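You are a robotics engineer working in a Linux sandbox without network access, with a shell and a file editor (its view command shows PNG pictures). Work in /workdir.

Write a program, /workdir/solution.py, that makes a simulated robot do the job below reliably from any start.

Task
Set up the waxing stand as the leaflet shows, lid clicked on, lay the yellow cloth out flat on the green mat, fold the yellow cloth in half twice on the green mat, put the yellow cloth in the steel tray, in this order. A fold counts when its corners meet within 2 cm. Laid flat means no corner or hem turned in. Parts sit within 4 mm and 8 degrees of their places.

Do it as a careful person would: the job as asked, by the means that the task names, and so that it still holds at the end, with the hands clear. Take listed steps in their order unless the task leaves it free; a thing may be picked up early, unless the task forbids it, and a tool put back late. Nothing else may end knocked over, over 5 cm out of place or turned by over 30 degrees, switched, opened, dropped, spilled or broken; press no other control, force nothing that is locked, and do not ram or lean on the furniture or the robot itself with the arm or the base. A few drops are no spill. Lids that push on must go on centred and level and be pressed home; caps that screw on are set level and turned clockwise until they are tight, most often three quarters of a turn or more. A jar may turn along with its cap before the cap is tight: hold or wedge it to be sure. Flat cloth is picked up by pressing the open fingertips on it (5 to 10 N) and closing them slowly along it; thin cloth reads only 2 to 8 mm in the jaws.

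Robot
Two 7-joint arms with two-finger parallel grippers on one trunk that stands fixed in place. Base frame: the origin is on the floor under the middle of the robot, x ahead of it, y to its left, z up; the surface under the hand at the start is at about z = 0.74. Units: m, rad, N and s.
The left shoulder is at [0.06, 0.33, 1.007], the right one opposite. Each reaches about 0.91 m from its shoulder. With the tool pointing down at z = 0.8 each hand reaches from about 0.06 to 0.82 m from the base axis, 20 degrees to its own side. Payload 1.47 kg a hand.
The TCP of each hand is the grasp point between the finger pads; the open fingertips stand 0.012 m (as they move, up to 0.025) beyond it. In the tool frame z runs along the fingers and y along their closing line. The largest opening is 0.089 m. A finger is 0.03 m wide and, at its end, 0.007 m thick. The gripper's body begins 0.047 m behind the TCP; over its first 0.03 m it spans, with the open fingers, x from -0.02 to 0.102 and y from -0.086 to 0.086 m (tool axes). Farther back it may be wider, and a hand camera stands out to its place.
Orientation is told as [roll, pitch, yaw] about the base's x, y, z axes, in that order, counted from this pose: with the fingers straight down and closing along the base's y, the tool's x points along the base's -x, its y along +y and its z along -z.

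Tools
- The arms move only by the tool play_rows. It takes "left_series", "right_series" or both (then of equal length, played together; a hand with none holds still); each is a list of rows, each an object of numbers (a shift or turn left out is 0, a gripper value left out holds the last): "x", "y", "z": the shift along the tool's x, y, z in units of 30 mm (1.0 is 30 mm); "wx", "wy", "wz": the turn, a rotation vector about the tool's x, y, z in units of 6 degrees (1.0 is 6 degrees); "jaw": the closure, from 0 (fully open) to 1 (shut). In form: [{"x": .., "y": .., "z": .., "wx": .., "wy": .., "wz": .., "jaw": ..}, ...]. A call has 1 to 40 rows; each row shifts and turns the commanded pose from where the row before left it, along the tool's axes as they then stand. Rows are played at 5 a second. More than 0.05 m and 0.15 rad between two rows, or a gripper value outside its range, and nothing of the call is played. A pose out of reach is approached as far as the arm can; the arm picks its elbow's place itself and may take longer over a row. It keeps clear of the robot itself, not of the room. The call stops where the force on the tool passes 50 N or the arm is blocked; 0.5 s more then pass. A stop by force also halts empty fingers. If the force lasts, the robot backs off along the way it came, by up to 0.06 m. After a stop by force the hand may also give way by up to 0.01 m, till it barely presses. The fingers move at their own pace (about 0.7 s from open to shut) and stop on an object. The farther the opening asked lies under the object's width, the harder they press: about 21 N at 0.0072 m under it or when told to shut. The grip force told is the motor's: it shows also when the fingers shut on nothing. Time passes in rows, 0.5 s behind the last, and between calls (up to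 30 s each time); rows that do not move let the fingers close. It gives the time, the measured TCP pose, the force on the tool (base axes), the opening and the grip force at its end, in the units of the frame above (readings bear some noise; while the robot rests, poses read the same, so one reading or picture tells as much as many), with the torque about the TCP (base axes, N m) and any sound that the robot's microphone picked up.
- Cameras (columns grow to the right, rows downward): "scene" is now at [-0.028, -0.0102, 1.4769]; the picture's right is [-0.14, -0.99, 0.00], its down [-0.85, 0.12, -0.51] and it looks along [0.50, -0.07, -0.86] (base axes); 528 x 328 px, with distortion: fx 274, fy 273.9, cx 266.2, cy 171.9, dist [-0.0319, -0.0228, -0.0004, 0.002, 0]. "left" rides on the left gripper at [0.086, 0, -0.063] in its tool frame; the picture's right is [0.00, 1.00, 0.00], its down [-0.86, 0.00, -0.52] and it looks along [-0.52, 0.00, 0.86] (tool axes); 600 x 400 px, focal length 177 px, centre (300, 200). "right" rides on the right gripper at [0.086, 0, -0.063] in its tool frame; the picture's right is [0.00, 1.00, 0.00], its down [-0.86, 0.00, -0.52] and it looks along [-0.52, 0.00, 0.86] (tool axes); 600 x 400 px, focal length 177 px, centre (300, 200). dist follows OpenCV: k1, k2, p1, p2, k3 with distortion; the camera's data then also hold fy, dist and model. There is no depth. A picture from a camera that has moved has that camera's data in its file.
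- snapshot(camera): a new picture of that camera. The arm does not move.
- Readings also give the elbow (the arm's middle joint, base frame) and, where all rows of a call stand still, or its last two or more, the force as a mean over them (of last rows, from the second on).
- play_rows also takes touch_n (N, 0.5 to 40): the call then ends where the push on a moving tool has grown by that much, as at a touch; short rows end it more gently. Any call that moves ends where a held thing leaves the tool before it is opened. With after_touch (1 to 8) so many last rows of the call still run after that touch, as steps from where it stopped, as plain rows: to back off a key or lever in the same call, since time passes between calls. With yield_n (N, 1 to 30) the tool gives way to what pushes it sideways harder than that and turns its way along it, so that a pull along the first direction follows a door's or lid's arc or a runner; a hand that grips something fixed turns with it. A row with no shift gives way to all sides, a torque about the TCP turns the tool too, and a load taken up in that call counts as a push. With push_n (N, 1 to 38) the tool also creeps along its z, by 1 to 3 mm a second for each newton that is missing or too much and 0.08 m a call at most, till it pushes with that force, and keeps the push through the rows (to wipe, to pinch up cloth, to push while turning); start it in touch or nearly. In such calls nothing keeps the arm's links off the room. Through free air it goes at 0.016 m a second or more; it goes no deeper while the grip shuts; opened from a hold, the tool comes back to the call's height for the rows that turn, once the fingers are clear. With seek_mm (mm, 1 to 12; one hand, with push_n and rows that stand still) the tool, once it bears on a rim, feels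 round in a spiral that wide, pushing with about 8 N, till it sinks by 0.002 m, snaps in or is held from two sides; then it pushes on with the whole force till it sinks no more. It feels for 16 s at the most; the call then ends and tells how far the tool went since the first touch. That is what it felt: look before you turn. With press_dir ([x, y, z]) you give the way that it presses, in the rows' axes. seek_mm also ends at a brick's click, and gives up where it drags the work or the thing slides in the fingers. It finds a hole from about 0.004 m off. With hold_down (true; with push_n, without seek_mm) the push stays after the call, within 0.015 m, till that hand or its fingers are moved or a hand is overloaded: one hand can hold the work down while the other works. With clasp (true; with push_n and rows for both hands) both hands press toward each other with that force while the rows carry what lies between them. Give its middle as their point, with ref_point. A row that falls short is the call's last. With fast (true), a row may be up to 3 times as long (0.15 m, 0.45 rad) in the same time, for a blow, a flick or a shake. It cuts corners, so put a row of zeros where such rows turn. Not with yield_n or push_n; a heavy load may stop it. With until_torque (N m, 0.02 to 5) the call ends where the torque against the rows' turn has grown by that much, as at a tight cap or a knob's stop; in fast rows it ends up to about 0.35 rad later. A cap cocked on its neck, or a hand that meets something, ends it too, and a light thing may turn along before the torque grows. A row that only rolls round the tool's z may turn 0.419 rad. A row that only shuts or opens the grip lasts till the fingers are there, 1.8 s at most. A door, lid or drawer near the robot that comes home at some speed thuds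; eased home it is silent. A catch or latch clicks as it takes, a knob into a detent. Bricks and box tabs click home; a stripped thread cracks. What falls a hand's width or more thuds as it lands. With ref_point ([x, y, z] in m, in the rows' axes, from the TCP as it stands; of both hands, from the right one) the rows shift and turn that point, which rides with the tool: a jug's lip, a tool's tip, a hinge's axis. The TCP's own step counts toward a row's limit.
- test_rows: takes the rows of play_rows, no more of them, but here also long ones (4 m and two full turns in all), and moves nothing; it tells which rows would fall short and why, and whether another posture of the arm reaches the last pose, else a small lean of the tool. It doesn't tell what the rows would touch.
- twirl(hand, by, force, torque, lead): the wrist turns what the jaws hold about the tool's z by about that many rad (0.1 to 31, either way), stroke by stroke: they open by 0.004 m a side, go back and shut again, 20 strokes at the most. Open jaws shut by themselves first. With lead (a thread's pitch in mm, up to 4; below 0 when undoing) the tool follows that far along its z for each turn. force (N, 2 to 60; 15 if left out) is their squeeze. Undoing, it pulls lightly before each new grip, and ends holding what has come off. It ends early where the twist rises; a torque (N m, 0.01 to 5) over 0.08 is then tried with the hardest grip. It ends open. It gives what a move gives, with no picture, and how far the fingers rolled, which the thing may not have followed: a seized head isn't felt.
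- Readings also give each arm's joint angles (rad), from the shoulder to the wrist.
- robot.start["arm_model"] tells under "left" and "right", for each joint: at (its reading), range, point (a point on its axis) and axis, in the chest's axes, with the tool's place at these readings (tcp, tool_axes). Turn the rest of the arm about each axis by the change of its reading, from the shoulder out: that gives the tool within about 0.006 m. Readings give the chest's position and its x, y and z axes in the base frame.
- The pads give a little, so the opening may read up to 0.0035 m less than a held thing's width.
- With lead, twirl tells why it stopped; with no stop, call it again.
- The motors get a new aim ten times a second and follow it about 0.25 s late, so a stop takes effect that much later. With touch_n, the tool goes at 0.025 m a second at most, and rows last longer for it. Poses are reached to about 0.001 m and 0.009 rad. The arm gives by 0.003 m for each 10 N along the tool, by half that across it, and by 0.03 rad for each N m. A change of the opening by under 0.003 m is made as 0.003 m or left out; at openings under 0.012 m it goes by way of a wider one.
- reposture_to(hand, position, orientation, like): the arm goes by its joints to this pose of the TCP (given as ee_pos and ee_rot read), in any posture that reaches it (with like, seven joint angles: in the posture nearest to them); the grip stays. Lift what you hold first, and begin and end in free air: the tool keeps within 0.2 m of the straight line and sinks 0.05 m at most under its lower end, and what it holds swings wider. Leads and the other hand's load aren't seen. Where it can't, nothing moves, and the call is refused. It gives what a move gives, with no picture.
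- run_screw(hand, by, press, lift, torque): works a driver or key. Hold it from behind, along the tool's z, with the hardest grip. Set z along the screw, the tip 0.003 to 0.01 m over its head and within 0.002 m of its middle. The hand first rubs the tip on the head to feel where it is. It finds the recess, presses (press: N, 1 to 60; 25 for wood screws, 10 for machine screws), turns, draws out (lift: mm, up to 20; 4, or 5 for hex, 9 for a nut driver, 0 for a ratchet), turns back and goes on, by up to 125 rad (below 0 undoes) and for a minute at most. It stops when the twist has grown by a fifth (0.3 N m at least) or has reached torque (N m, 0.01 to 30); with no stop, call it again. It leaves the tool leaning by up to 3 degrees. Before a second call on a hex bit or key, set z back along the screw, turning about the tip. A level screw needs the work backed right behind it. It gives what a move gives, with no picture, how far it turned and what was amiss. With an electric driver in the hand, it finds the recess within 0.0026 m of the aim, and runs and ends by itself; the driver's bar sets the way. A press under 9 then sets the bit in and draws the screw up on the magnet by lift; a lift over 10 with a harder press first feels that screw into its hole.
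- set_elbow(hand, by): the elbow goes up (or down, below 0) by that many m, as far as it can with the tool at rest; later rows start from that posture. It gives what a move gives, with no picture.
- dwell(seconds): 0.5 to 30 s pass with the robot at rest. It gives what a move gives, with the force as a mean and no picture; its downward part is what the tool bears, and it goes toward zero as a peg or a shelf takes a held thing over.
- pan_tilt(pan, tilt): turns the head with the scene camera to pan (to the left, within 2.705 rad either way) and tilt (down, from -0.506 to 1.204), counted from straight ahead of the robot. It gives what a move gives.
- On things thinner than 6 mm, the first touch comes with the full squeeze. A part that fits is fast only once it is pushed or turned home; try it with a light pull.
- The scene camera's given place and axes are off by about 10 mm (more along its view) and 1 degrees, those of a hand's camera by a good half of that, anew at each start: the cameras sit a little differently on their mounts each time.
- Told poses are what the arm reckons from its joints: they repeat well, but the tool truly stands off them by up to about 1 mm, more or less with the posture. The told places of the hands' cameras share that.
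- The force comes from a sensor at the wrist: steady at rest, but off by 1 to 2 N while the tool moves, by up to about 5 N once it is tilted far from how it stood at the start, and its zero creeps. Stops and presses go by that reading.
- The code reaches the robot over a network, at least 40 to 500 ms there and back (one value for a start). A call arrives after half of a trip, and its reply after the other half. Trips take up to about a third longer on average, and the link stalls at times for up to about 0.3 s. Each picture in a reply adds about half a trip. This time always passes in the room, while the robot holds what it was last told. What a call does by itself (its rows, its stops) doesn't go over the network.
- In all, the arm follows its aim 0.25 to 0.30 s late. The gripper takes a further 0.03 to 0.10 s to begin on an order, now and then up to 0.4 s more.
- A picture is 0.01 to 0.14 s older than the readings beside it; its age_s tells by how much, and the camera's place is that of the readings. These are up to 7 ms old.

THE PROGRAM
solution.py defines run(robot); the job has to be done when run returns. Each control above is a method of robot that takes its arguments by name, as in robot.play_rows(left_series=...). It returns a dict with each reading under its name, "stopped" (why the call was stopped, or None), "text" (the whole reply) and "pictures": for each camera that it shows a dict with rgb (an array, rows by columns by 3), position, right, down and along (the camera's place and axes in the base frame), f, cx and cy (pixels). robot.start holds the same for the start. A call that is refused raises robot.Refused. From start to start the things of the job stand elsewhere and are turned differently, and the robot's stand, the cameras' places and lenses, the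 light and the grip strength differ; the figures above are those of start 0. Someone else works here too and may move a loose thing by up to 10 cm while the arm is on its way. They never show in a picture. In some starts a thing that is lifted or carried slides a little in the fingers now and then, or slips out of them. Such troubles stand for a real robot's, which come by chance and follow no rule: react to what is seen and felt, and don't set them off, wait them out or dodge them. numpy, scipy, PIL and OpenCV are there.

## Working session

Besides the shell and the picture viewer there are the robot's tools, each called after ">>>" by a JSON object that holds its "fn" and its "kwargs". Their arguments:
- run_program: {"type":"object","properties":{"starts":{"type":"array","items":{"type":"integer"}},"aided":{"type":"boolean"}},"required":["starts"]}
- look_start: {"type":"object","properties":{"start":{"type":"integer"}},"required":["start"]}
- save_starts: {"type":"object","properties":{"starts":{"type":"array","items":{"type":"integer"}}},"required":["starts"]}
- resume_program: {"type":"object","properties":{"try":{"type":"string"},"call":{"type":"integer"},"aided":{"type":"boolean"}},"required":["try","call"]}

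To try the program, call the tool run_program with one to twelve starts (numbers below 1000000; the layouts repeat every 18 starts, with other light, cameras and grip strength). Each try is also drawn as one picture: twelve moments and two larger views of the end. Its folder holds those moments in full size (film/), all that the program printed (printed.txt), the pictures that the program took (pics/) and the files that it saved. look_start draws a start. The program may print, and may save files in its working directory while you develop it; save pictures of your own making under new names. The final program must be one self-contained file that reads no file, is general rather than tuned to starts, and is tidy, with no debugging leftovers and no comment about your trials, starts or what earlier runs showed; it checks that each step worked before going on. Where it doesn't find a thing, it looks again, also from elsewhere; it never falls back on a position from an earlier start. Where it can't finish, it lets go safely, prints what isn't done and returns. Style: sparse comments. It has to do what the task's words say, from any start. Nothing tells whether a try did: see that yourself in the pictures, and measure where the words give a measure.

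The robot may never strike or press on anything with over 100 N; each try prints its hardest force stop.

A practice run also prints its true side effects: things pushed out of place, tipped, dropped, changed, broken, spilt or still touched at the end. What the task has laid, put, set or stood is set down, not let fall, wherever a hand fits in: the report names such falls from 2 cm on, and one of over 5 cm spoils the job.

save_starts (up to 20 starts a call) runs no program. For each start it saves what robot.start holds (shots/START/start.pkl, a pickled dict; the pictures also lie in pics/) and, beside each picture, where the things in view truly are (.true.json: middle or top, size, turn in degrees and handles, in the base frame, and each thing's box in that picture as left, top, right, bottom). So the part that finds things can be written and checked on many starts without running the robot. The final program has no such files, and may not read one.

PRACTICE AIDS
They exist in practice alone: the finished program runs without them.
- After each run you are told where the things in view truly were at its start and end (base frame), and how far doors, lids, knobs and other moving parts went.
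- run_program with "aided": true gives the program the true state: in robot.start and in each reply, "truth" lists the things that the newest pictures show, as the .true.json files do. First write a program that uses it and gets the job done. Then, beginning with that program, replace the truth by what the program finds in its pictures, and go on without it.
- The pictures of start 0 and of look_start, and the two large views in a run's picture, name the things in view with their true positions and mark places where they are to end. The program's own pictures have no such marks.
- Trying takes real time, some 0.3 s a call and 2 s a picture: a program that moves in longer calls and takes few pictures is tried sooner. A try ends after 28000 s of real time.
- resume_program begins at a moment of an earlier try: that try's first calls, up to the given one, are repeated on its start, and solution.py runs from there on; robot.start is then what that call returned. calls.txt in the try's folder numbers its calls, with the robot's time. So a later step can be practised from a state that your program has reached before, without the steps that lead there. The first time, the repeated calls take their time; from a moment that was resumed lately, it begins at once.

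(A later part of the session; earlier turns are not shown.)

```bash
cd /workdir && ls && ls dev && wc -l dev/*.py && cat mk.sh && cat dev/cloth.py
```

```text
__pycache__
at.py
bl.py
brief.sh
ce.py
crop.py
dev
e1.py
ed.py
f2.py
f3.py
flap.py
kite.py
last.sh
last3.py
lg.sh
m1.py
m2.py
m3.py
me.py
mk.sh
mont.py
pe.py
pics
pinchstat.py
pk.py
pp.py
pr.sh
ps2.py
runs
shots
solution.py
sp.py
sr.py
st.sh
start0
sv.py
sv.sh
tv.py
undef.py
v
base0.py
cal29.py
cam.py
cloth.py
cloth_v1.py
cloth_v10.py
cloth_v11.py
cloth_v12.py
cloth_v13.py
cloth_v2.py
cloth_v3.py
cloth_v4.py
cloth_v5.py
cloth_v6.py
cloth_v7.py
cloth_v8.py
cloth_v9.py
dbg.py
lay.py
log.py
motion.py
mounts.pkl
off.py
run_all.py
run_cloth.py
run_exp.py
run_flat.py
run_pass.py
run_spread.py
run_stand.py
run_tail.py
run_var.py
run_x.py
site.py
stand.py
sum.py
t_cal.py
t_over.py
t_parts.py
t_tray.py
variant
vision.py
    77 dev/base0.py
    21 dev/cal29.py
     6 dev/cam.py
   765 dev/cloth.py
   452 dev/cloth_v1.py
   736 dev/cloth_v10.py
   785 dev/cloth_v11.py
   791 dev/cloth_v12.py
   808 dev/cloth_v13.py
   521 dev/cloth_v2.py
   548 dev/cloth_v3.py
   553 dev/cloth_v4.py
   637 dev/cloth_v5.py
   656 dev/cloth_v6.py
   686 dev/cloth_v7.py
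   731 dev/cloth_v8.py
   709 dev/cloth_v9.py
   121 dev/dbg.py
    13 dev/lay.py
   109 dev/log.py
   231 dev/motion.py
    16 dev/off.py
    10 dev/run_all.py
     7 dev/run_cloth.py
    23 dev/run_exp.py
    10 dev/run_flat.py
    74 dev/run_pass.py
    23 dev/run_spread.py
     7 dev/run_stand.py
    20 dev/run_tail.py
     6 dev/run_var.py
     8 dev/run_x.py
   192 dev/site.py
   314 dev/stand.py
    17 dev/sum.py
    38 dev/t_cal.py
    21 dev/t_over.py
    22 dev/t_parts.py
    17 dev/t_tray.py
   232 dev/vision.py
 11013 total
#!/bin/bash
cd /workdir; cat dev/motion.py dev/vision.py dev/site.py dev/stand.py $(ls dev/cloth.py 2>/dev/null) dev/log.py > solution.py; cat >> solution.py
python3 -m py_compile solution.py


CLOTH = 0.314
LYING = MAT_TOP + 0.002
SHUT = fingertip(0)
FLAP = 0.032
YAWS = {h: side * np.pi / 2 for h, side in SIDE.items()}
CORNERS = np.array([[1, -1], [1, 1], [-1, 1], [-1, -1]])


def across(v):
    return np.array([-v[1], v[0]])


def swung(pose, lean):
    """The pose leaned further about the shut fingertips."""
    leaned = Pose(pose.p, pose.yaw, pose.lean + lean)
    return leaned.shifted(SHUT * (pose.R[:, 2] - leaned.R[:, 2]))


def hands_apart(poses, width=0.003):
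    return clearance(poses['left'], width, hand_points(poses['right'], width))


class Silhouette:
    """The largest yellow patch around a point, as seen from above."""

    def __init__(self, views, centre, half, z=LYING, cell=0.001, least=0.35):
        plan = self.plan = Plan(centre - half, centre + half, cell)
        total = weights = 0
        for view in views:
            laid = plan.of(view, view.tone('yellow'), z)
            weight = np.isfinite(laid) / np.linalg.norm(level(plan.xy, z) - view.position, axis=-1) ** 8
            total, weights = total + weight * np.nan_to_num(laid), weights + weight
        image = cv2.GaussianBlur((total / np.maximum(weights, 1e-9)).astype(np.float32), (0, 0), 1)
        labels, count = ndimage.label(ndimage.binary_opening(image > least, iterations=2))
        self.mask = ndimage.binary_fill_holes(labels == 1 + np.argmax(np.bincount(labels.ravel(), minlength=2)[1:]))
        self.share = self.mask.sum() * (cell / CLOTH) ** 2
        if self:
            self.mask |= ndimage.binary_dilation(self.mask, iterations=4, mask=image > least)
            edge = max(cv2.findContours(self.mask.astype(np.uint8), cv2.RETR_EXTERNAL, cv2.CHAIN_APPROX_NONE)[0], key=len)
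            self.points, self.edge = plan.xy[self.mask], plan.xy[edge[:, 0, 1], edge[:, 0, 0]]
            self.centre = self.points.mean(0)
            self.whole = not (ndimage.binary_dilation(self.mask, iterations=2) & (weights == 0)).any()

    def __bool__(self):
        return bool(self.share > 0.03)

    def thickest(self):
        depth = ndimage.distance_transform_edt(self.mask)
        return self.plan.xy[np.unravel_index(depth.argmax(), depth.shape)]

    def tip(self, way, within=0.05):
        """The point that lies farthest that way, and the direction from it into the cloth."""
        reach = self.edge @ unit(way)
        tip = self.edge[reach > reach.max() - 0.0015]
        tip = tip[np.linalg.norm(tip - tip[len(tip) // 2], axis=1) < 0.02].mean(0)
        return tip, unit(self.points[np.linalg.norm(self.points - tip, axis=1) < within].mean(0) - tip)

    def crossing(self, point, way, within=0.02):
        """Where the outline is met from the point, going that way."""
        beside = self.edge[np.abs((self.edge - point) @ across(way)) < within]
        reach = (beside - point) @ way
        return point + way * np.median(reach[reach > reach.max() - 0.03])

    def line(self, a, b, begin, end):
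        """A straight fit to the outline beside that part of the way from a to b, as a point and a direction."""
        way = unit(b - a)
        along, off = (self.edge - a) @ way, (self.edge - a) @ across(way)
        use = (along > begin) & (along < end) & (np.abs(off) < 0.035)
        if use.sum() < 10:
            return a, way
        slope, offset = np.polyfit(along[use], off[use], 1)
        return a + offset * across(way), unit(way + slope * across(way))

    def corner(self, way, end=0.055):
        """Where the hems beside the tip would meet, and their directions from there, the clockwise one first."""
        tip, inward = self.tip(way)
        (p, u), (q, v) = (self.line(tip, tip + turned(inward, turn), 0.012, end) for turn in (-np.pi / 4, np.pi / 4))
        meet = p + u * ((q - p) @ across(v)) / min(u @ across(v), -0.3)
        return meet if np.linalg.norm(meet - tip) < 0.02 else tip, np.array([u, v])

    def covers(self, points):
        index = np.rint((points - self.plan.xy[0, 0]) / self.plan.cell).astype(int)
        return self.mask[tuple(np.clip(index, 0, np.array(self.mask.shape) - 1).T)]

    def straight(self, corner, along, inward):
        """How far from the corner the outline keeps to that direction."""
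        reach = np.arange(0.008, 0.15, 0.004)
        hem = corner + reach[:, None] * along
        return reach[np.argmin(np.r_[self.covers(hem + 0.004 * inward) & ~self.covers(hem - 0.004 * inward), False][:len(reach)] & (reach < reach[-1]))]

    def corners(self, yaw=0.0, begin=0.02, end=0.08):
        """The four tips, anticlockwise from the far right, and where the hems beside them would meet."""
        tips = np.array([self.tip(turned(way, yaw))[0] for way in CORNERS])
        meets = []
        for i, tip in enumerate(tips):
            (p, u), (q, v) = (self.line(tip, tips[(i + k) % 4], begin, end) for k in (1, -1))
            meet = p + u * ((q - p) @ across(v)) / np.copysign(max(abs(u @ across(v)), 0.3), u @ across(v))
            meets.append(meet if np.linalg.norm(meet - tip) < 0.04 else tip)
        return tips, np.array(meets)


class Pinch:
    """The pads land on two points; the second stays where it is, unless they are to meet half way."""

    def __init__(self, outer, inner, yaw=None, centred=False, lean=0.0, step=0.0):
        self.way, self.width = unit(inner - outer), np.linalg.norm(inner - outer)
        self.middle, self.yaw, self.lean, self.step = (outer + inner) / 2, yaw, lean, step
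        self.shift = 0 if centred else self.width / 2

    @staticmethod
    def around(point, way, width, yaw=None):
        return Pinch(point - width / 2 * way, point + width / 2 * way, yaw, centred=True)

    @staticmethod
    def inside(point, inward, begin, end, yaw=None, centred=False, lean=0.0, step=0.0):
        return Pinch(point + begin * inward, point + end * inward, yaw, centred, lean, step)


class Cloth:
    """Handles the cloth with both hands."""

    def __init__(self, site):
        self.site, self.body = site, site.body
        self.tray, self.whereabouts, self.landed, self.pinched, self.slack = None, None, {}, {}, 0.0
        self.end = 1 if site.mat[0] < 0.51 else -1
        self.centre = site.mat[:2] + [np.interp(site.mat[0], (0.42, 0.58), (0.015, -0.015)), -0.008]

    def spot(self, ahead, aside, z):
        return at(self.centre + [ahead, aside], z)

    def aside(self, hand):
        side = SIDE[hand]
        y = side * max(0.42, side * self.centre[1] + 0.42)
        self.site.travel(hand, Pose([0.36, y, 1.05], side * 1.6), floor=0.92)

    def look_at(self, hand, point, yaw):
        view = self.site.look_from(hand, at(point, MAT_TOP + 0.24), yaw, jaw=1, behind=0.05)
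        return Silhouette([view], np.asarray(point[:2]), 0.2)

    def survey(self):
        """Both hands look at their halves of the mat."""
        mat = self.site.mat
        for hand in HANDS:
            self.site.unwind(hand)
        self.bring({h: Pose(at(mat[:2] + [0.05 - 0.1 * mat[0], side * 0.16], 0.945), side * np.pi / 2, (0, -side * 0.18))
                    for h, side in SIDE.items()}, jaw=1)
        seen = Silhouette([self.site.look(h) for h in HANDS], mat[:2], 0.25)
        if seen:
            self.whereabouts = seen.centre
            tips, meets = seen.corners()
            log('survey', round(seen.share, 3), seen.whole, 'blunt', (np.linalg.norm(tips - meets, axis=1) * 1000).round(), 'sides', (np.linalg.norm(tips - np.roll(tips, -1, 0), axis=1) * 1000).round()); cloth_truth(); show(seen, *tips, *meets)
        return seen

    def bring(self, poses, jaw=None, floor=0.81):
        """Takes empty hands to their poses; together if the way is clear."""
        site, body = self.site, self.body
        if len(poses) == 2:
            routes = {h: [drawn_in(h, p.raised(max(p.p[2], floor))) for p in (body.aim[h], goal)] + [goal] for h, goal in poses.items()}
            tracks, cloud = body.steps(routes, 0.05), site.cloud()
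            if all(hands_apart(dict(zip(tracks, pair)), 0.06) > 0.015 and
                   all(site.room(p, 0.06, cloud) > 0.008 and stretch(h, p) > 0.135 for h, p in zip(tracks, pair))
                   for pair in zip(*tracks.values())) and body.follow(routes, jaw=jaw, rest=2):
                return [site.tuck(h) for h in poses]
        for hand in sorted(poses, key=lambda h: -site.room(poses[h], OPENING, site.other_hand(h))):
            if not site.travel(hand, poses[hand], floor, jaw.get(hand) if isinstance(jaw, dict) else jaw):
                site.travel(hand, poses[hand], floor + 0.05)

    @staticmethod
    def touching(hand, point, yaw, width, z, least=0.0):
        """The pose that has the fingertips' lowest edge at the point, leaning across the jaws if the reach needs it."""
        way = heading(yaw) * np.sign(np.cos(yaw - azimuth(hand, point)))
        if stretch(hand, Pose(at(point, z + SHUT), yaw)) < 0.17:
            way = -way
        for lean in np.arange(least, 0.7, 0.02):
            pose = Pose(at(point, z), yaw, lean * way)
            low = fingertip(width) * pose.R[:, 2] - 0.015 * at(way * np.cos(lean) * min(0.7, 8 * lean), np.sin(lean))
            pose = pose.shifted(-low)
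            if 0.17 < stretch(hand, pose) and stretch(hand, pose.shifted(0.04 * UP)) < ARM_SPAN:
                break
        return pose

    def pinch_pose(self, hand, pinch, z, cloud):
        options = []
        for turn in (-np.pi / 2, np.pi / 2):
            yaw = own_yaw(hand, pinch.middle, bearing(pinch.way) + turn)
            pose = self.touching(hand, pinch.middle, yaw, pinch.width, z, pinch.lean)
            pose = swung(pose, pinch.step / (pinch.width + 0.007) * pinch.way)
            wish = self.body.aim[hand].yaw if pinch.yaw is None else pinch.yaw
            cost = strain(hand, pose) + abs(yaw - wish) * (0.2 if pinch.yaw is None else 2)
            options.append((cost + 500 * max(0, 0.01 - self.site.room(pose, pinch.width, cloud)), turn, pose))
        return min(options)[2]

    def press(self, poses, jaws, push):
        """Sets the fingertips down on the cloth."""
        body = self.body
        self.bring({h: p.shifted(0.04 * UP) for h, p in poses.items()}, {h: jaws[h] for h in poses})
        if any(np.linalg.norm(body.aim[h].p[:2] - p.p[:2]) > 0.02 for h, p in poses.items()):
            raise Mishap('the hand does not get to the cloth')
        body.follow({h: [p] for h, p in poses.items()}, step=0.02, rest=1)
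        self.bear(jaws, push)

    def bear(self, jaws, push):
        for _ in range(3):
            self.slide({h: self.body.aim[h] for h in jaws}, {h: [jaw] * 5 for h, jaw in jaws.items()}, push)
            if all(self.body.force(h)[2] > push / 2 for h in jaws):
                break

    def slide(self, goals, jaws, push):
        """Moves the hands along the table and their jaws through the given closures, pressing all the while."""
        body, series = self.body, {}
        for hand, goal in goals.items():
            rows = body.rows_through([body.aim[hand].toward(goal, t) for t in np.linspace(0, 1, len(jaws[hand]) + 1)])
            series[hand + '_series'] = [dict(row, jaw=float(j)) for row, j in zip(rows + [{}] * 2, np.pad(jaws[hand], (0, 2), 'edge'))]
        way = {'press_dir': [float(v) for v in -body.aim[hand].R[2]]} if len(goals) == 1 else {}
        body.call('play_rows', **series, push_n=push, **way)
        body.aim.update({h: body.pose(h) for h in goals})

    def drag(self, shifts, jaws, push):
        self.slide({h: self.body.aim[h].shifted(at(shift, 0)) for h, shift in shifts.items()}, jaws, push)

    def imbalance(self, hand):
        """Where the load lies between the pads, from -1 to 1 along the tool's y."""
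        body, R = self.body, self.body.aim[hand].R
        force, torque = body.force(hand) @ R, np.array(body.state[hand + '_torque']) @ R
        return float(np.clip((torque[0] + SHUT * force[1]) / min(force[2], -1) / (body.width(hand) / 2 + 0.0035), -1, 1))

    def level_pads(self, jaws, push):
        """Rocks the hands till both pads bear: one that only hovers doesn't take the cloth along."""
        aim = self.body.aim
        for gain in (0.022, 0.018, 0.018, 0.015, 0.015):
            off = {h: self.imbalance(h) for h in jaws}
            log('  imbalance', np.array(list(off.values())).round(2), [self.body.force(h)[2] for h in jaws])
            if max(map(abs, off.values())) < 0.25:
                break
            self.slide({h: swung(aim[h], gain * o * abs(o) ** 0.5 * aim[h].R[:2, 1]) for h, o in off.items()},
                       {h: [j] * 2 for h, j in jaws.items()}, push)

    def rise(self, hands, by=0.04, **options):
        self.body.follow({h: [drawn_in(h, self.body.aim[h].shifted(by * UP))] for h in hands}, step=0.02, **options)

    def land(self, pinches, push, top=LYING):
        """Sets the open pads down; tells whether there is room for both hands."""
        poses, cloud = {}, self.site.cloud()
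        for hand, pinch in pinches.items():
            other = [self.site.other_hand(hand)] * (len(pinches) == 1) + [hand_points(p, pinch.width) for p in poses.values()]
            poses[hand] = self.pinch_pose(hand, pinch, top + 0.004, np.concatenate([cloud] + other))
        if len(poses) == 2 and hands_apart(poses, pinch.width) < 0.008:
< truncated lines 378-625 >
...ets):
            point = seen.crossing(corner - side * 0.02 * left, outward, 0.008) - 0.009 * outward
            there = np.array([ahead, aside + side * (CLOTH / 2 - 0.018)])
            leaned = [self.touching(hand, p, YAWS[hand], 0, LYING + 0.004).shifted(at(point - p, 0)) for p in (point, there)]
            poses[hand], shifts[hand] = max(leaned, key=lambda p: np.linalg.norm(p.lean)), there - point
        log('tug', end, 'bent', round(1000 * bent), [(s * 1000).round() for s in shifts.values()])
        self.press(poses, {h: 1 for h in HANDS}, push)
        apart = {h: side * np.clip(bent / 2, 0.002, 0.012) * left for h, side in SIDE.items()}
        self.drag(apart, jaws, push)
        rows = int(np.linalg.norm(shifts['left']) / 0.008) + 2
        self.drag({h: shifts[h] - apart[h] for h in HANDS}, {h: [1] * rows for h in HANDS}, push)
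        log('  tugged', [self.body.force(h) for h in HANDS])
        self.rise(HANDS)
        return True

    def unpinch(self, width, push=7):
        """Opens the pads along the cloth, so that they draw the ridges flat."""
        self.bear({h: 1 for h in HANDS}, push)
        for jaws in (np.linspace(jaw_for(0.012), jaw_for(0.02), 5), np.linspace(jaw_for(0.02), jaw_for(width), 8)):
            self.drag({h: np.zeros(2) for h in HANDS}, {h: jaws for h in HANDS}, push)
            self.level_pads({h: jaws[-1] for h in HANDS}, push)
        self.rise(HANDS)

    @staticmethod
    def shortfall(seen, first):
        """By how much the cloth is too short from three points on the hem after that corner."""
        a, b = seen.corners()[1][[first, first + 1]]
        outward = -across(unit(b - a))
        return [CLOTH - (seen.crossing(p, outward, 0.01) - seen.crossing(p, -outward, 0.01)) @ outward
                for p in np.linspace(a + 0.06 * (b - a), b + 0.06 * (a - b), 3)]

    def hem_lengths(self, hand, way, outward):
        """How long the hem is from the pinch on, that way and the other way."""
        view, point, lengths = self.site.look(hand), self.fingertips(hand), []
        for sign in (1, -1):
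            seen = Silhouette([view], point + sign * 0.115 * way - 0.02 * outward, 0.08)
            lengths.append(np.linalg.norm(seen.tip(outward + sign * way)[0] - point) if seen else np.nan)
        log('  lengths', hand, (np.array(lengths) * 1000).round()); cloth_truth()
        return lengths

    def parted_evenly(self, way, width):
        """Whether the pinches have the cloth by its middle; if not, they are undone."""
        outward = unit(self.fingertips('left') - self.fingertips('right'))
        lengths = [self.hem_lengths(h, way, side * outward) for h, side in SIDE.items()]
        if not any(abs(a - b) > 0.019 + self.slack or a + b < CLOTH - width - 0.014 - self.slack for a, b in lengths):
            return True
        self.body.follow({h: [self.pinched[h].shifted(0.003 * UP)] for h in HANDS}, step=0.01)
        self.unpinch(width + 0.025)
        return False

    def fold(self, way, end, draw=0.0):
        """Lifts the cloth by the line between the hands and lays both halves down together, going that way."""
        body, top = self.body, CLOTH / 2 + 0.011
        shift = end - np.mean([self.fingertips(h) for h in HANDS], 0)
        path = [(0.19 + draw, top), (0.16 + draw, top - 0.035)] + [(draw + 0.015, 0.025), (0.015, 0.02)] * bool(draw) + [(0, 0.005)]
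        if draw:
            self.carry({h: [self.leaning(h, p.shifted(0.045 * UP))] for h, p in self.pinched.items()}, step=0.02, rest=1)
            outward = unit(self.fingertips('left') - self.fingertips('right')); [self.hem_lengths(h, way, side * outward) for h, side in SIDE.items()]
        for xy, z in [((0, 0), top)] + [(shift - back * way, z) for back, z in path]:
            self.carry({h: [self.leaning(h, p.shifted(at(xy, z)))] for h, p in self.pinched.items()}, step=0.02, rest=2 * (z == top))
            if z == top: refresh('right'); cloth_truth('hang')
        body.grip(HANDS, [jaw_for(0.02)])
        if not body.follow({h: [self.leaning(h, body.aim[h].shifted(at(0.04 * way, z))) for z in (0, 0.05)] for h in HANDS}, step=0.012):
            self.rise(HANDS)

    @staticmethod
    def leaning(hand, pose):
        way = pose.R[:2, 0] * np.sign(pose.R[:2, 0] @ heading(azimuth(hand, pose.p)))
        for lean in np.arange(0, 0.6, 0.02):
            if stretch(hand, swung(pose, lean * way)) < ARM_SPAN:
                break
        return swung(pose, lean * way)

    def fold_once(self, seen, width=0.054):
        """Takes the side hems by their middles; what the cloth lacks in length is mostly in the hem that was held."""
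        meets, middles = seen.corners()[1], {}
        for hand, (far, near) in (('left', meets[[1, 2]]), ('right', meets[[0, 3]])):
            middles[hand] = (far + near) / 2 - 0.3 * self.end * (CLOTH * unit(far - near) - (far - near))
        left = unit(middles['left'] - middles['right'])
        ahead = -across(left)
        pinches = {h: Pinch.around(seen.crossing(middles[h], side * left) - side * 0.012 * left, ahead, width, side * np.pi / 2)
                   for h, side in SIDE.items()}
        if not (self.pinch(pinches) and self.parted_evenly(ahead, width)):
            return False
        self.fold(ahead, self.centre + [np.interp(self.centre[0], (0.42, 0.55), (0.12, 0.02)), 0])
        return True

    @staticmethod
    def on_edge(hand, point, inward, lean, width, z=LYING):
        """The pose that has the fingertips' outer edge over the point; with a lean, that edge is the lowest."""
        middle = at(point + 0.015 * np.cos(lean) * inward, z + 0.015 * abs(np.sin(lean)))
        pose = Pose(middle, own_yaw(hand, point, bearing(inward)), lean * inward)
        return pose.shifted(-fingertip(width) * pose.R[:, 2])

    def fold_again(self, seen, width=0.035, back=0.015):
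        """Pads take only the layer they bear on: they push the upper hem back and then rock onto the lower one."""
        width = WIDTH2[0]
        body, jaws = self.body, {h: jaw_for(width) for h in HANDS}
        meets = seen.corners(begin=0.015, end=0.07)[1]
        hem, fold = (meets[2] + meets[3]) / 2, (meets[0] + meets[1]) / 2
        left = unit(meets[1] + meets[2] - meets[0] - meets[3])
        ahead = -across(left)
        hem, fold = seen.crossing(hem + 0.002 * left, -ahead), seen.crossing(fold + 0.002 * left, ahead)
        near, far = HANDS if fold[1] < 0 and fold[0] > 0.6 or fold[1] < -0.15 else HANDS[::-1]
        poses = {near: self.on_edge(near, hem - 0.003 * ahead, ahead, -0.05, width, LYING + 0.004)}
        for lean in np.arange(0.1, -0.5, -0.02):
            poses[far] = self.on_edge(far, fold + np.interp(lean, (-0.1, 0.1), (0.015, -0.004)) * ahead, -ahead, lean, width, LYING + 0.005)
            if stretch(far, poses[far].shifted(0.04 * UP)) < ARM_SPAN:
                break
        log('fold 2', hem, fold, near, lean, hands_apart(poses, width))
        for hand in (near, far):
            self.press({hand: poses[hand]}, {hand: jaws[hand]}, 6)
            self.level_pads({hand: jaws[hand]}, 6)
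            for by, leans in ((back, (-0.05, -0.05)), (0, (-0.05, 0.15)), (0, (0.15, 0.4))) * (hand == near):
                a, b = (self.on_edge(near, hem + k * by * ahead, ahead, lean, width) for k, lean in enumerate(leans))
                here = body.aim[near]
                self.slide({near: Pose(here.p + b.p - a.p, here.yaw, here.lean + b.lean - a.lean)}, {near: [jaws[near]] * 5}, 6)
        refresh(near); stage('rocked')
        self.bear(jaws, 6)
        pinches = {h: Pinch.around(p, left, width) for h, p in ((near, hem), (far, fold))}
        if not (self.gather(pinches, 7) and self.parted_evenly(left, width)):
            return False
        self.fold(-left, (hem + fold) / 2 - 0.085 * left, 0.04)
        return True

    def find_tray(self):
        site, near = self.site, self.tray[:2]
        for height, within in ((1.06, 0.13), (1.14, 0.25)):
            view = site.look_from('right', at(near, height), jaw=1, behind=0.06)
            for self.tray in TRAY.search([view], near - within, near + within):
                log('tray', self.tray, TRAY.last, [(t['centre'], t['yaw']) for t in true('steel tray')])
                return
        raise Trouble('the steel tray is not to be seen')

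    def take_fold(self, seen, deep):
        """Takes the folded cloth across the middle of its last fold; gives the way from there into it."""
        meets = seen.corners(begin=0.015, end=0.07)[1]
        fold, hem = (meets[0] + meets[3]) / 2, (meets[1] + meets[2]) / 2
        inward = unit(hem - fold)
        fold = seen.crossing(fold, -inward)
        log('stow', fold, hem)
        if not self.pinch({'right': Pinch.inside(fold, inward, -0.012, deep, -np.pi, step=0.004)}, push=7, top=LYING + 0.004, firm=0):
            raise Mishap('the folded cloth is not in the fingers')
        return inward

    def draw(self, end, way, yaw, path):
        """Draws the cloth by its fold up to that point and sets it down."""
        for back, z in path + [(0, 0.012)]:
            self.carry({'right': [self.held('right', at(end - back * way, MAT_TOP + SHUT + z), yaw)]}, step=0.015)
        self.body.grip(['right'], [jaw_for(0.02)])
        self.body.go('right', drawn_in('right', self.body.aim['right'].shifted(at(0.005 * way, 0.06))), step=0.012)
        return True

    def settle(self, seen):
        """A short pull on the fold lets the layers slide into line."""
        way = -self.take_fold(seen, 0.031)
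        return self.draw(self.fingertips('right') + 0.08 * way, way, self.body.aim['right'].yaw, [(0.065, 0.045), (0.015, 0.035)])

    def stow(self, seen, deep):
        """Draws the folded cloth over the rim into the tray."""
        inward = self.take_fold(seen, deep)
        turn = wrap(self.tray[2] - bearing(inward), np.pi / 2)
        way, self.whereabouts = -turned(inward, turn), self.tray[:2]
        return self.draw(self.tray[:2] + (CLOTH / 4 - 0.018) * way, way, self.body.aim['right'].yaw + turn,
                         [(0.2, 0.05), (0.14, 0.055), (0.02, 0.045)])

    def put_down(self):
        """Lays whatever the hands still hold onto the mat."""
        body = self.body
        hands = [h for h in HANDS if self.holding(h) and body.width(h) < 0.015]
        if all(body.aim[h].p[2] < 0.82 for h in hands):
            return self.let_go(*HANDS)
        for hand in HANDS:
            if hand not in hands:
                self.aside(hand)
        if hands:
            middle = np.mean([body.aim[h].p for h in hands], 0)
            body.follow({h: [self.held(h, body.aim[h].p - middle + self.spot(0.05, 0, z), body.aim[h].yaw) for z in (max(middle[2], 0.9), 0.8)]
                         for h in hands}, step=0.03)
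            self.let_go(*hands)

    @staticmethod
    def outline(seen, **options):
        """The sides' lengths, from the far one anticlockwise, and how blunt each tip is."""
        tips, meets = seen.corners(**options)
        return np.linalg.norm(meets - np.roll(meets, -1, 0), axis=1), np.linalg.norm(tips - meets, axis=1)

    def on_mat(self, seen):
        return np.abs(turned(seen.edge - self.site.mat[:2], -self.site.mat[2])).max() < MAT_SIDE / 2 + 0.01

    def is_flat(self, seen):
        if seen.share < 0.955 - 3 * self.slack:
            return False
        short, blunt = [self.shortfall(seen, first) for first in (0, 1)], self.outline(seen)[1]
        log('flat?', round(seen.share, 3), (blunt * 1000).round(), (np.array(short) * 1000).round(), self.on_mat(seen))
        return blunt.max() < 0.0105 + self.slack / 2 and np.max(short) < 0.013 + self.slack and self.on_mat(seen)

    def is_folded(self, seen, times, spare=0.0):
        """Layers that miss each other make the outline larger, by half of what they miss by."""
        if not seen:
            return False
        over = self.outline(seen, begin=0.015, end=0.07)[0] - [CLOTH / times, CLOTH / 2] * 2
        log('STAGE over', (over * 1000).round(), round(seen.share, 3))
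        return -0.015 < over.min() and over.max() < (0.014, 0.012)[times - 1] + self.slack + spare and seen.share < (0.532, 0.27)[times - 1] + 2 * (self.slack + spare)

    def attempt(self, step, *args):
        if self.body.state['clock'] > LIMIT[0]: raise Trouble('time')
        try:
            if step(*args):
                return True
            log('STAGE missed', step.__name__)
        except Mishap as e:
            log('STAGE slipped', step.__name__, e)
        self.put_down()
        return False

    def lay_out(self, seen):
        """Opens the cloth up till it lies flat."""
        if seen and self.is_flat(seen):
            return seen
        for count in range(9):
            if not (seen and (count % 3 or not count and seen.share > 0.8) and self.attempt(self.lay_anew, seen, self.end)):
                self.attempt(self.open_up, bool(seen) and seen.share < 0.7 and count % 2 == 0)
            seen = self.survey(); stage('rough')
            if self.attempt(self.lay_anew, seen, -self.end):
                seen = self.survey(); stage('anew')
                self.attempt(self.tug, seen, self.end)
            seen = self.survey(); stage('tug')
            if self.is_flat(seen):
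                return seen
            self.slack += 0.0004
        raise Trouble('the cloth could not be laid out flat')

    def fold_twice(self, seen):
        """Gives the outline that is left, and whether it is that of the cloth folded twice."""
        for times, step in ((1, self.fold_once), (2, self.fold_again)):
            done = self.attempt(step, seen)
            seen = self.survey(); stage('fold%d' % times)
            if times == 2 and done and not self.is_folded(seen, 2) and self.is_folded(seen, 2, 0.012):
                self.attempt(self.settle, seen)
                seen = self.survey(); stage('fold2')
            if not (done and self.is_folded(seen, times)):
                return seen, False
        return seen, True

    def put_away(self, seen):
        """Gives the outline that is left, and whether it is that of the folded cloth in the tray."""
        self.aside('left')
        for deep in (0.031, 0.035, 0.039):
            self.find_tray()
            self.attempt(self.stow, seen, deep)
            seen = self.view_heap(LYING + 0.002); stage('tray')
            log('STAGE rim', round(1000 * max(self.over_rim(p)[0] for p in seen.edge[::10])))
            if max(self.over_rim(p)[0] for p in seen.edge[::10]) < 0:
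                return seen, self.is_folded(seen, 2)
            if not self.is_folded(seen, 2):
                break
        return seen, False

    def finish(self):
        seen = None
        for _ in range(5):
            seen, done = self.fold_twice(self.lay_out(seen))
            if done:
                seen, done = self.put_away(seen)
            if done:
                return
            self.slack += 0.001
        raise Trouble('the corners of the folded cloth do not meet')
```

```bash
cd /workdir && sed -n 262,520p dev/cloth.py
```

```text
            self.level_pads(jaws, push)
        self.landed.update({h: self.body.aim[h] for h in pinches})
        self.drag({h: p.shift * p.way for h, p in pinches.items()}, {h: np.linspace(j, 1, 9)[1:] for h, j in jaws.items()}, push)
        for hand in [h for h in pinches if self.body.width(h) > 0.012]:
            self.site.tuck(hand)
            self.drag({hand: np.zeros(2)}, {hand: np.linspace(jaw_for(self.body.width(hand)), 1, 7)[1:]}, push)
        self.pinched.update({h: self.body.aim[h] for h in pinches})
        log('pinched', [(self.body.aim[h].p, self.body.aim[h].lean.round(2), self.body.width(h)) for h in pinches])
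        for _ in range(2):
            self.rise(pinches, 0.012, jaw=1, rest=2)
            if all(self.body.width(h) < 0.004 for h in pinches):
                break
        log('lifted', [self.body.width(h) for h in pinches]); cloth_truth()

    def close_again(self, pinches, push):
        """Lets the pinched ridge stand and gathers more cloth into it."""
        body, jaws = self.body, {h: jaw_for(p.width) for h, p in pinches.items()}
        goals = {h: self.landed[h].shifted(0.004 * UP) for h in pinches}
        body.follow({h: [body.aim[h]] * 2 + [p.raised(body.aim[h].p[2]), p] for h, p in goals.items()}, jaw=jaws, step=0.01)
        self.bear(jaws, push)
        self.close(pinches, push)

    def fingertips(self, hand):
        pose = self.pinched[hand]
        return (pose.p + SHUT * pose.R[:, 2])[:2]

    def gather(self, pinches, push, firm=0.0014):
        """Closes the pads along the cloth; a hand that has too little of it gathers more at the same place."""
        self.close(pinches, push)
        for wider in (0.003, 0.006):
            weak = {h: Pinch.around(p.middle, p.way, p.width + wider) for h, p in pinches.items() if self.body.width(h) < firm}
            if weak:
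                self.close_again(weak, push)
            firm = min(firm, 0.0014)
        return self.holding(*pinches)

    def holding(self, *hands):
        return all(self.body.width(h) > 0.001 for h in hands)

    def carry(self, routes, step=0.03, **options):
        body = self.body
        for leg in zip(*routes.values()):
            for _ in range(3):
                arrived = body.follow({h: [p] for h, p in zip(routes, leg)}, step=step, **options)
                if not self.holding(*routes):
                    raise Mishap('the cloth slipped out of the fingers')
                for hand in routes:
                    self.site.tuck(hand)
                if arrived:
                    break

    @staticmethod
    def held(hand, point, yaw):
        return reaching(hand, point, yaw, most=1.2)

    def let_go(self, *hands, away=(0, 0)):
        self.body.grip(hands, [jaw_for(0.06)] * 3)
        self.body.follow({h: [drawn_in(h, self.body.aim[h].shifted(at(away, z))) for z in (0.03, 0.09)] for h in hands}, step=0.02)

    def find(self):
        """Looks for the cloth with the head; gives a point on it."""
        site = self.site
        site.park(*HANDS)
        for pan, tilt in ((-0.35, 0.95), (0, 1.0), (-0.7, 0.9), (0.4, 0.9)):
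            self.body.call('pan_tilt', pan=pan, tilt=tilt)
            seen = Silhouette([site.look('scene')], site.mat[:2] + [0, -0.1], 0.55, TABLE + 0.025, 0.004, 0.5)
            if seen.share > 0.06:
                return seen.thickest()
        raise Trouble('the yellow cloth is not to be seen')

    def view_heap(self, z=TABLE + 0.015):
        """Finds the cloth, and the tray too if the cloth lies at it."""
        site, point = self.site, self.find() if self.whereabouts is None else self.whereabouts
        for attempt in range(4):
            view = site.look_from('right', at(point, 1.08 + 0.03 * attempt), jaw=1, behind=0.06)
            if self.tray is None or self.over_rim(point)[0] < 0.03:
                self.tray = next(iter(TRAY.search([view], point - 0.12, point + 0.12)), self.tray)
            seen = Silhouette([view], point, 0.27, z, least=0.45)
            if seen and seen.whole and self.tray is not None:
                break
            point = seen.centre if seen else self.find()
        if not seen or self.tray is None:
            raise Trouble(f'the {"steel tray" if seen else "yellow cloth"} is not to be seen')
        self.whereabouts = seen.centre
        return seen

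    def over_rim(self, point):
        """How far the point lies outside the tray's rim, and the way along the rim there."""
        local = turned(point - self.tray[:2], -self.tray[2])
        return np.abs(local).max() - 0.109, heading(self.tray[2] + np.pi / 2 * (abs(local[0]) > abs(local[1])))

    def take_tip(self, favoured=(0, 0)):
        """Takes the cloth with the right hand by the tip that sticks out most; gives the way from there into it."""
        def merit(tip):
            reach = np.linalg.norm(tip - SHOULDER['right'][:2])
            return np.linalg.norm(tip - middle) + tip @ favoured - 3 * max(0, reach - 0.74, 0.3 - reach)

        for attempt in range(5):
            seen = self.view_heap()
            middle = self.tray[:2] if self.over_rim(seen.centre)[0] < 0 else seen.centre
            tip, inward = max((seen.tip(heading(a), 0.06) for a in np.arange(0, 6.2, np.pi / 12)), key=lambda t: merit(t[0]))
            place = tip + (0.038 + 0.01 * attempt) * inward
            outside, along = self.over_rim(place)
            if abs(outside) > 0.04:
                place, along = place + 0.005 * inward, turned(inward, np.pi / 4)
            log('heap', self.tray, tip, inward, place, outside, seen.whole); show(seen, tip, place)
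            yaw = -1.45 * np.pi - wrap(np.pi / 2 - bearing(inward))
            if self.pinch({'right': Pinch.around(place, along, 0.044, yaw)}, top=TABLE + 0.03, firm=0.0018):
                return inward
            self.let_go('right')
        raise Trouble('the cloth could not be picked up')

    def trail(self, yaw):
        """Lets the cloth hang from the right hand and draws it out over the mat to the right; gives where its tail will be."""
        here, ahead = self.body.aim['right'], np.interp(self.centre[0], (0.4, 0.65), (0.04, -0.1))
        start, end = self.spot(ahead, 0.13, 1.19), self.spot(ahead, -0.35, 0.84)
        over = at((here.p + start) / 2 if here.p[1] > self.centre[1] - 0.2 or here.p[2] > 0.82 else here.p, start[2])
        yaw = np.clip(wrap(yaw + np.pi) - np.pi, azimuth('right', start) - 5.9, azimuth('right', end) - 0.25)
        log('trail', round(here.yaw, 2), round(yaw, 2))
        self.carry({'right': [self.held('right', over, here.yaw), self.held('right', start, yaw)]}, step=0.04)
        self.body.call('dwell', seconds=4)
        self.carry({'right': [self.held('right', p, yaw) for p in np.linspace(start - 0.06 * UP, end, 4)]}, step=0.04)
        log('trailed'); cloth_truth()
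        self.whereabouts = end[:2] + [0, 0.18]
        return end[:2] + [0.02, 0.31]

    def corner_pinch(self, hand, seen, way, end, flap, turn=0.0, least=0.0):
        """A pinch on the side hem by a corner, its ridge along the hem between the hands; None unless the corner lies open."""
        if not seen:
            return None
        corner, hems = seen.corner(way)
        along, inward = hems[::SIDE[hand] * end]
        lengths = seen.straight(corner, along, inward), seen.straight(corner, inward, along)
        clean = abs(along @ inward) < (0.22 if least else 0.35) and lengths[0] > 1.5 * least and lengths[1] > least
        log('tip', corner, along, inward, clean, [round(1000 * v) for v in lengths]); show(seen, corner)
        point = corner + flap * along + 0.013 * inward
        if clean and np.linalg.norm(point - SHOULDER[hand][:2]) < 0.77:
            return Pinch.around(point, along, 0.039, YAWS[hand] + turn)
        return None

    def pair(self, ahead, z, gap, yaws):
        return {h: [self.held(h, self.spot(ahead, side * gap / 2, z), yaws[h])] for h, side in SIDE.items()}

    def tension(self):
        return (self.body.force('right') - self.body.force('left'))[1] / 2

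    def hang(self, ahead, depth, apart, yaws):
        """Lifts the cloth till it hangs taut between the hands; gives their height and distance."""
        body, top = self.body, MAT_TOP + SHUT + depth + 0.015
        here = {h: body.aim[h] for h in HANDS}
        gap = np.clip(np.linalg.norm(here['left'].p - here['right'].p) - 0.015, 0.265, apart)
        there = self.pair(ahead, top, gap, yaws)
        for turn in (0.5, 1, 0):
            half = {h: self.held(h, (here[h].p + there[h][0].p) / 2 + 0.03 * UP, here[h].toward(there[h][0], turn).yaw) for h in HANDS}
            room = min(hands_apart(dict(zip(HANDS, pair))) for pair in zip(*body.steps({h: [half[h]] + there[h] for h in HANDS}, 0.05).values()))
            if room > 0.004:
                break
        else:
            raise Mishap('the hands are in the way of each other')
        self.carry({h: [half[h]] + there[h] for h in HANDS}, rest=2)
        slack, trace = self.tension(), []
        while gap < apart - 0.001:
            gap = min(apart, gap + 0.009)
            self.carry(self.pair(ahead, top, gap, yaws), rest=2)
            trace.append(round(self.tension() - slack, 1))
            if self.tension() > slack + 1.2:
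                gap -= 0.005
                break
        log('hanging', round(gap, 3), 'room', round(room, 3), round(slack, 1), trace); cloth_truth()
        return top, gap

    def lay(self, begin, end, depth, apart, yaws, roll=0.0):
        begin, end = np.clip([begin, end], 0.23 - self.centre[0], [0.88, 0.9] - self.centre[0])
        top, gap = self.hang(begin, depth, apart, yaws)
        if roll:
            rolled = self.pair(begin + 0.12 * roll, top, gap, yaws)
            self.carry({h: [drawn_in(h, swung(p, [roll, 0]))] for h, (p,) in rolled.items()}, rest=4); cloth_truth('rolled')
            self.carry(self.pair(begin, top, gap, yaws))
        for share in (0, 0.5, 1):
            self.carry(self.pair(begin + share * (end - begin), top - 0.025 + share * (0.85 - top), gap, yaws))
        log('laid'); cloth_truth()
        return gap

    def open_up(self, regrip):
        """From any state to lying roughly open: one corner trails, the next two hang from the diagonal."""
        end, turn = self.end, self.end * np.pi / 4
        self.aside('left')
        inward = self.take_tip()
        if regrip:
            self.trail(self.body.aim['right'].yaw)
            self.let_go('right', away=(0, -0.04))
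            inward = self.take_tip((0, 1))
        face_up = self.body.aim['right'].yaw + np.pi / 2 - bearing(inward)
        for twist, last in ((1.3, False), (0.9, False), (1.6, True)):
            seen = self.look_at('left', self.trail(face_up + twist), np.pi / 2)
            pinch = self.corner_pinch('left', seen, [0, 1], end, 0.047, turn, 0.05)
            if seen and last and not pinch:
                tip, inward = seen.tip([0, 1])
                pinch = Pinch.around(tip + 0.04 * inward, turned(inward, -turn), 0.04, np.pi / 2 + turn)
            if pinch and self.pinch({'left': pinch}):
                break
            self.aside('left')
        else:
            return False
        yaws = {'left': np.pi / 2 + turn, 'right': self.body.aim['right'].yaw}
        self.lay(0.19 * end, -0.11 * end, 0.26, 0.36, yaws, 0.8 * (end < 0))
        self.let_go('right', away=(-0.01 * end, -0.07))
        seen = self.look_at('right', self.spot(0.07 * end, -0.02, 0), turn - np.pi / 2); cloth_truth('kite')
        pinch = self.corner_pinch('right', seen, [end, -0.3], end, 0.047, turn, 0.04)
        return bool(pinch) and self.pinch({'right': pinch}) and self.lay_down(end)

    def lay_down(self, end):
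        """Lays the hanging cloth down toward that end of the mat; the free hem, at the other end, comes out clean."""
        gap = self.lay(-0.21 * end, 0.09 * end, CLOTH - 0.04, CLOTH - 0.03, YAWS)
        self.carry(self.pair(np.clip(0.18 * end, 0.26 - self.centre[0], 0.82 - self.centre[0]), 0.785, gap, YAWS))
        self.let_go(*HANDS, away=(0.01 * end, 0))
        return True

    def lay_anew(self, seen, end):
        """Takes the hem at that end by its corners, if they lie open, and lays the cloth down again."""
        pinches = {h: self.corner_pinch(h, seen, [end, side], end, FLAP) for h, side in SIDE.items()}
        return (all(pinches.values()) and seen.share > 0.6 and
                abs(np.linalg.norm(pinches['left'].middle - pinches['right'].middle) - CLOTH + 0.026) < 0.03 and
                self.pinch(pinches) and self.lay_down(end))

    def tug(self, seen, end, push=7):
        """Drags the cloth by the corners of its clean hem, under shut fingertips, so that the rest falls flat behind it."""
        if seen.share < 0.6:
            return False
        meets = seen.corners()[1][[1, 0] if end > 0 else [2, 3]]
        left = unit(meets[0] - meets[1])
        outward, bent = -end * across(left), CLOTH + 0.004 - np.linalg.norm(meets[0] - meets[1])
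        ahead = self.site.mat[0] + end * (MAT_SIDE / 2 - 0.021)
        aside = meets.mean(0)[1] + np.clip(self.centre[1] - meets.mean(0)[1], -0.012, 0.012)
        poses, shifts, jaws = {}, {}, {h: [1] * 3 for h in HANDS}
        for (hand, side), corner in zip(SIDE.items(), meets):
            point = seen.crossing(corner - side * 0.02 * left, outward, 0.008) - 0.009 * outward
            there = np.array([ahead, aside + side * (CLOTH / 2 - 0.018)])
            leaned = [self.touching(hand, p, YAWS[hand], 0, LYING + 0.004).shifted(at(point - p, 0)) for p in (point, there)]
            poses[hand], shifts[hand] = max(leaned, key=lambda p: np.linalg.norm(p.lean)), there - point
        log('tug', end, 'bent', round(1000 * bent), [(s * 1000).round() for s in shifts.values()])
        self.press(poses, {h: 1 for h in HANDS}, push)
        apart = {h: side * np.clip(bent / 2, 0.002, 0.012) * left for h, side in SIDE.items()}
        self.drag(apart, jaws, push)
        rows = int(np.linalg.norm(shifts['left']) / 0.008) + 2
        self.drag({h: shifts[h] - apart[h] for h in HANDS}, {h: [1] * rows for h in HANDS}, push)
        log('  tugged', [self.body.force(h) for h in HANDS])
        self.rise(HANDS)
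        return True

    def unpinch(self, width, push=7):
        """Opens the pads along the cloth, so that they draw the ridges flat."""
        self.bear({h: 1 for h in HANDS}, push)
        for jaws in (np.linspace(jaw_for(0.012), jaw_for(0.02), 5), np.linspace(jaw_for(0.02), jaw_for(width), 8)):
            self.drag({h: np.zeros(2) for h in HANDS}, {h: jaws for h in HANDS}, push)
            self.level_pads({h: jaws[-1] for h in HANDS}, push)
        self.rise(HANDS)

    @staticmethod
```

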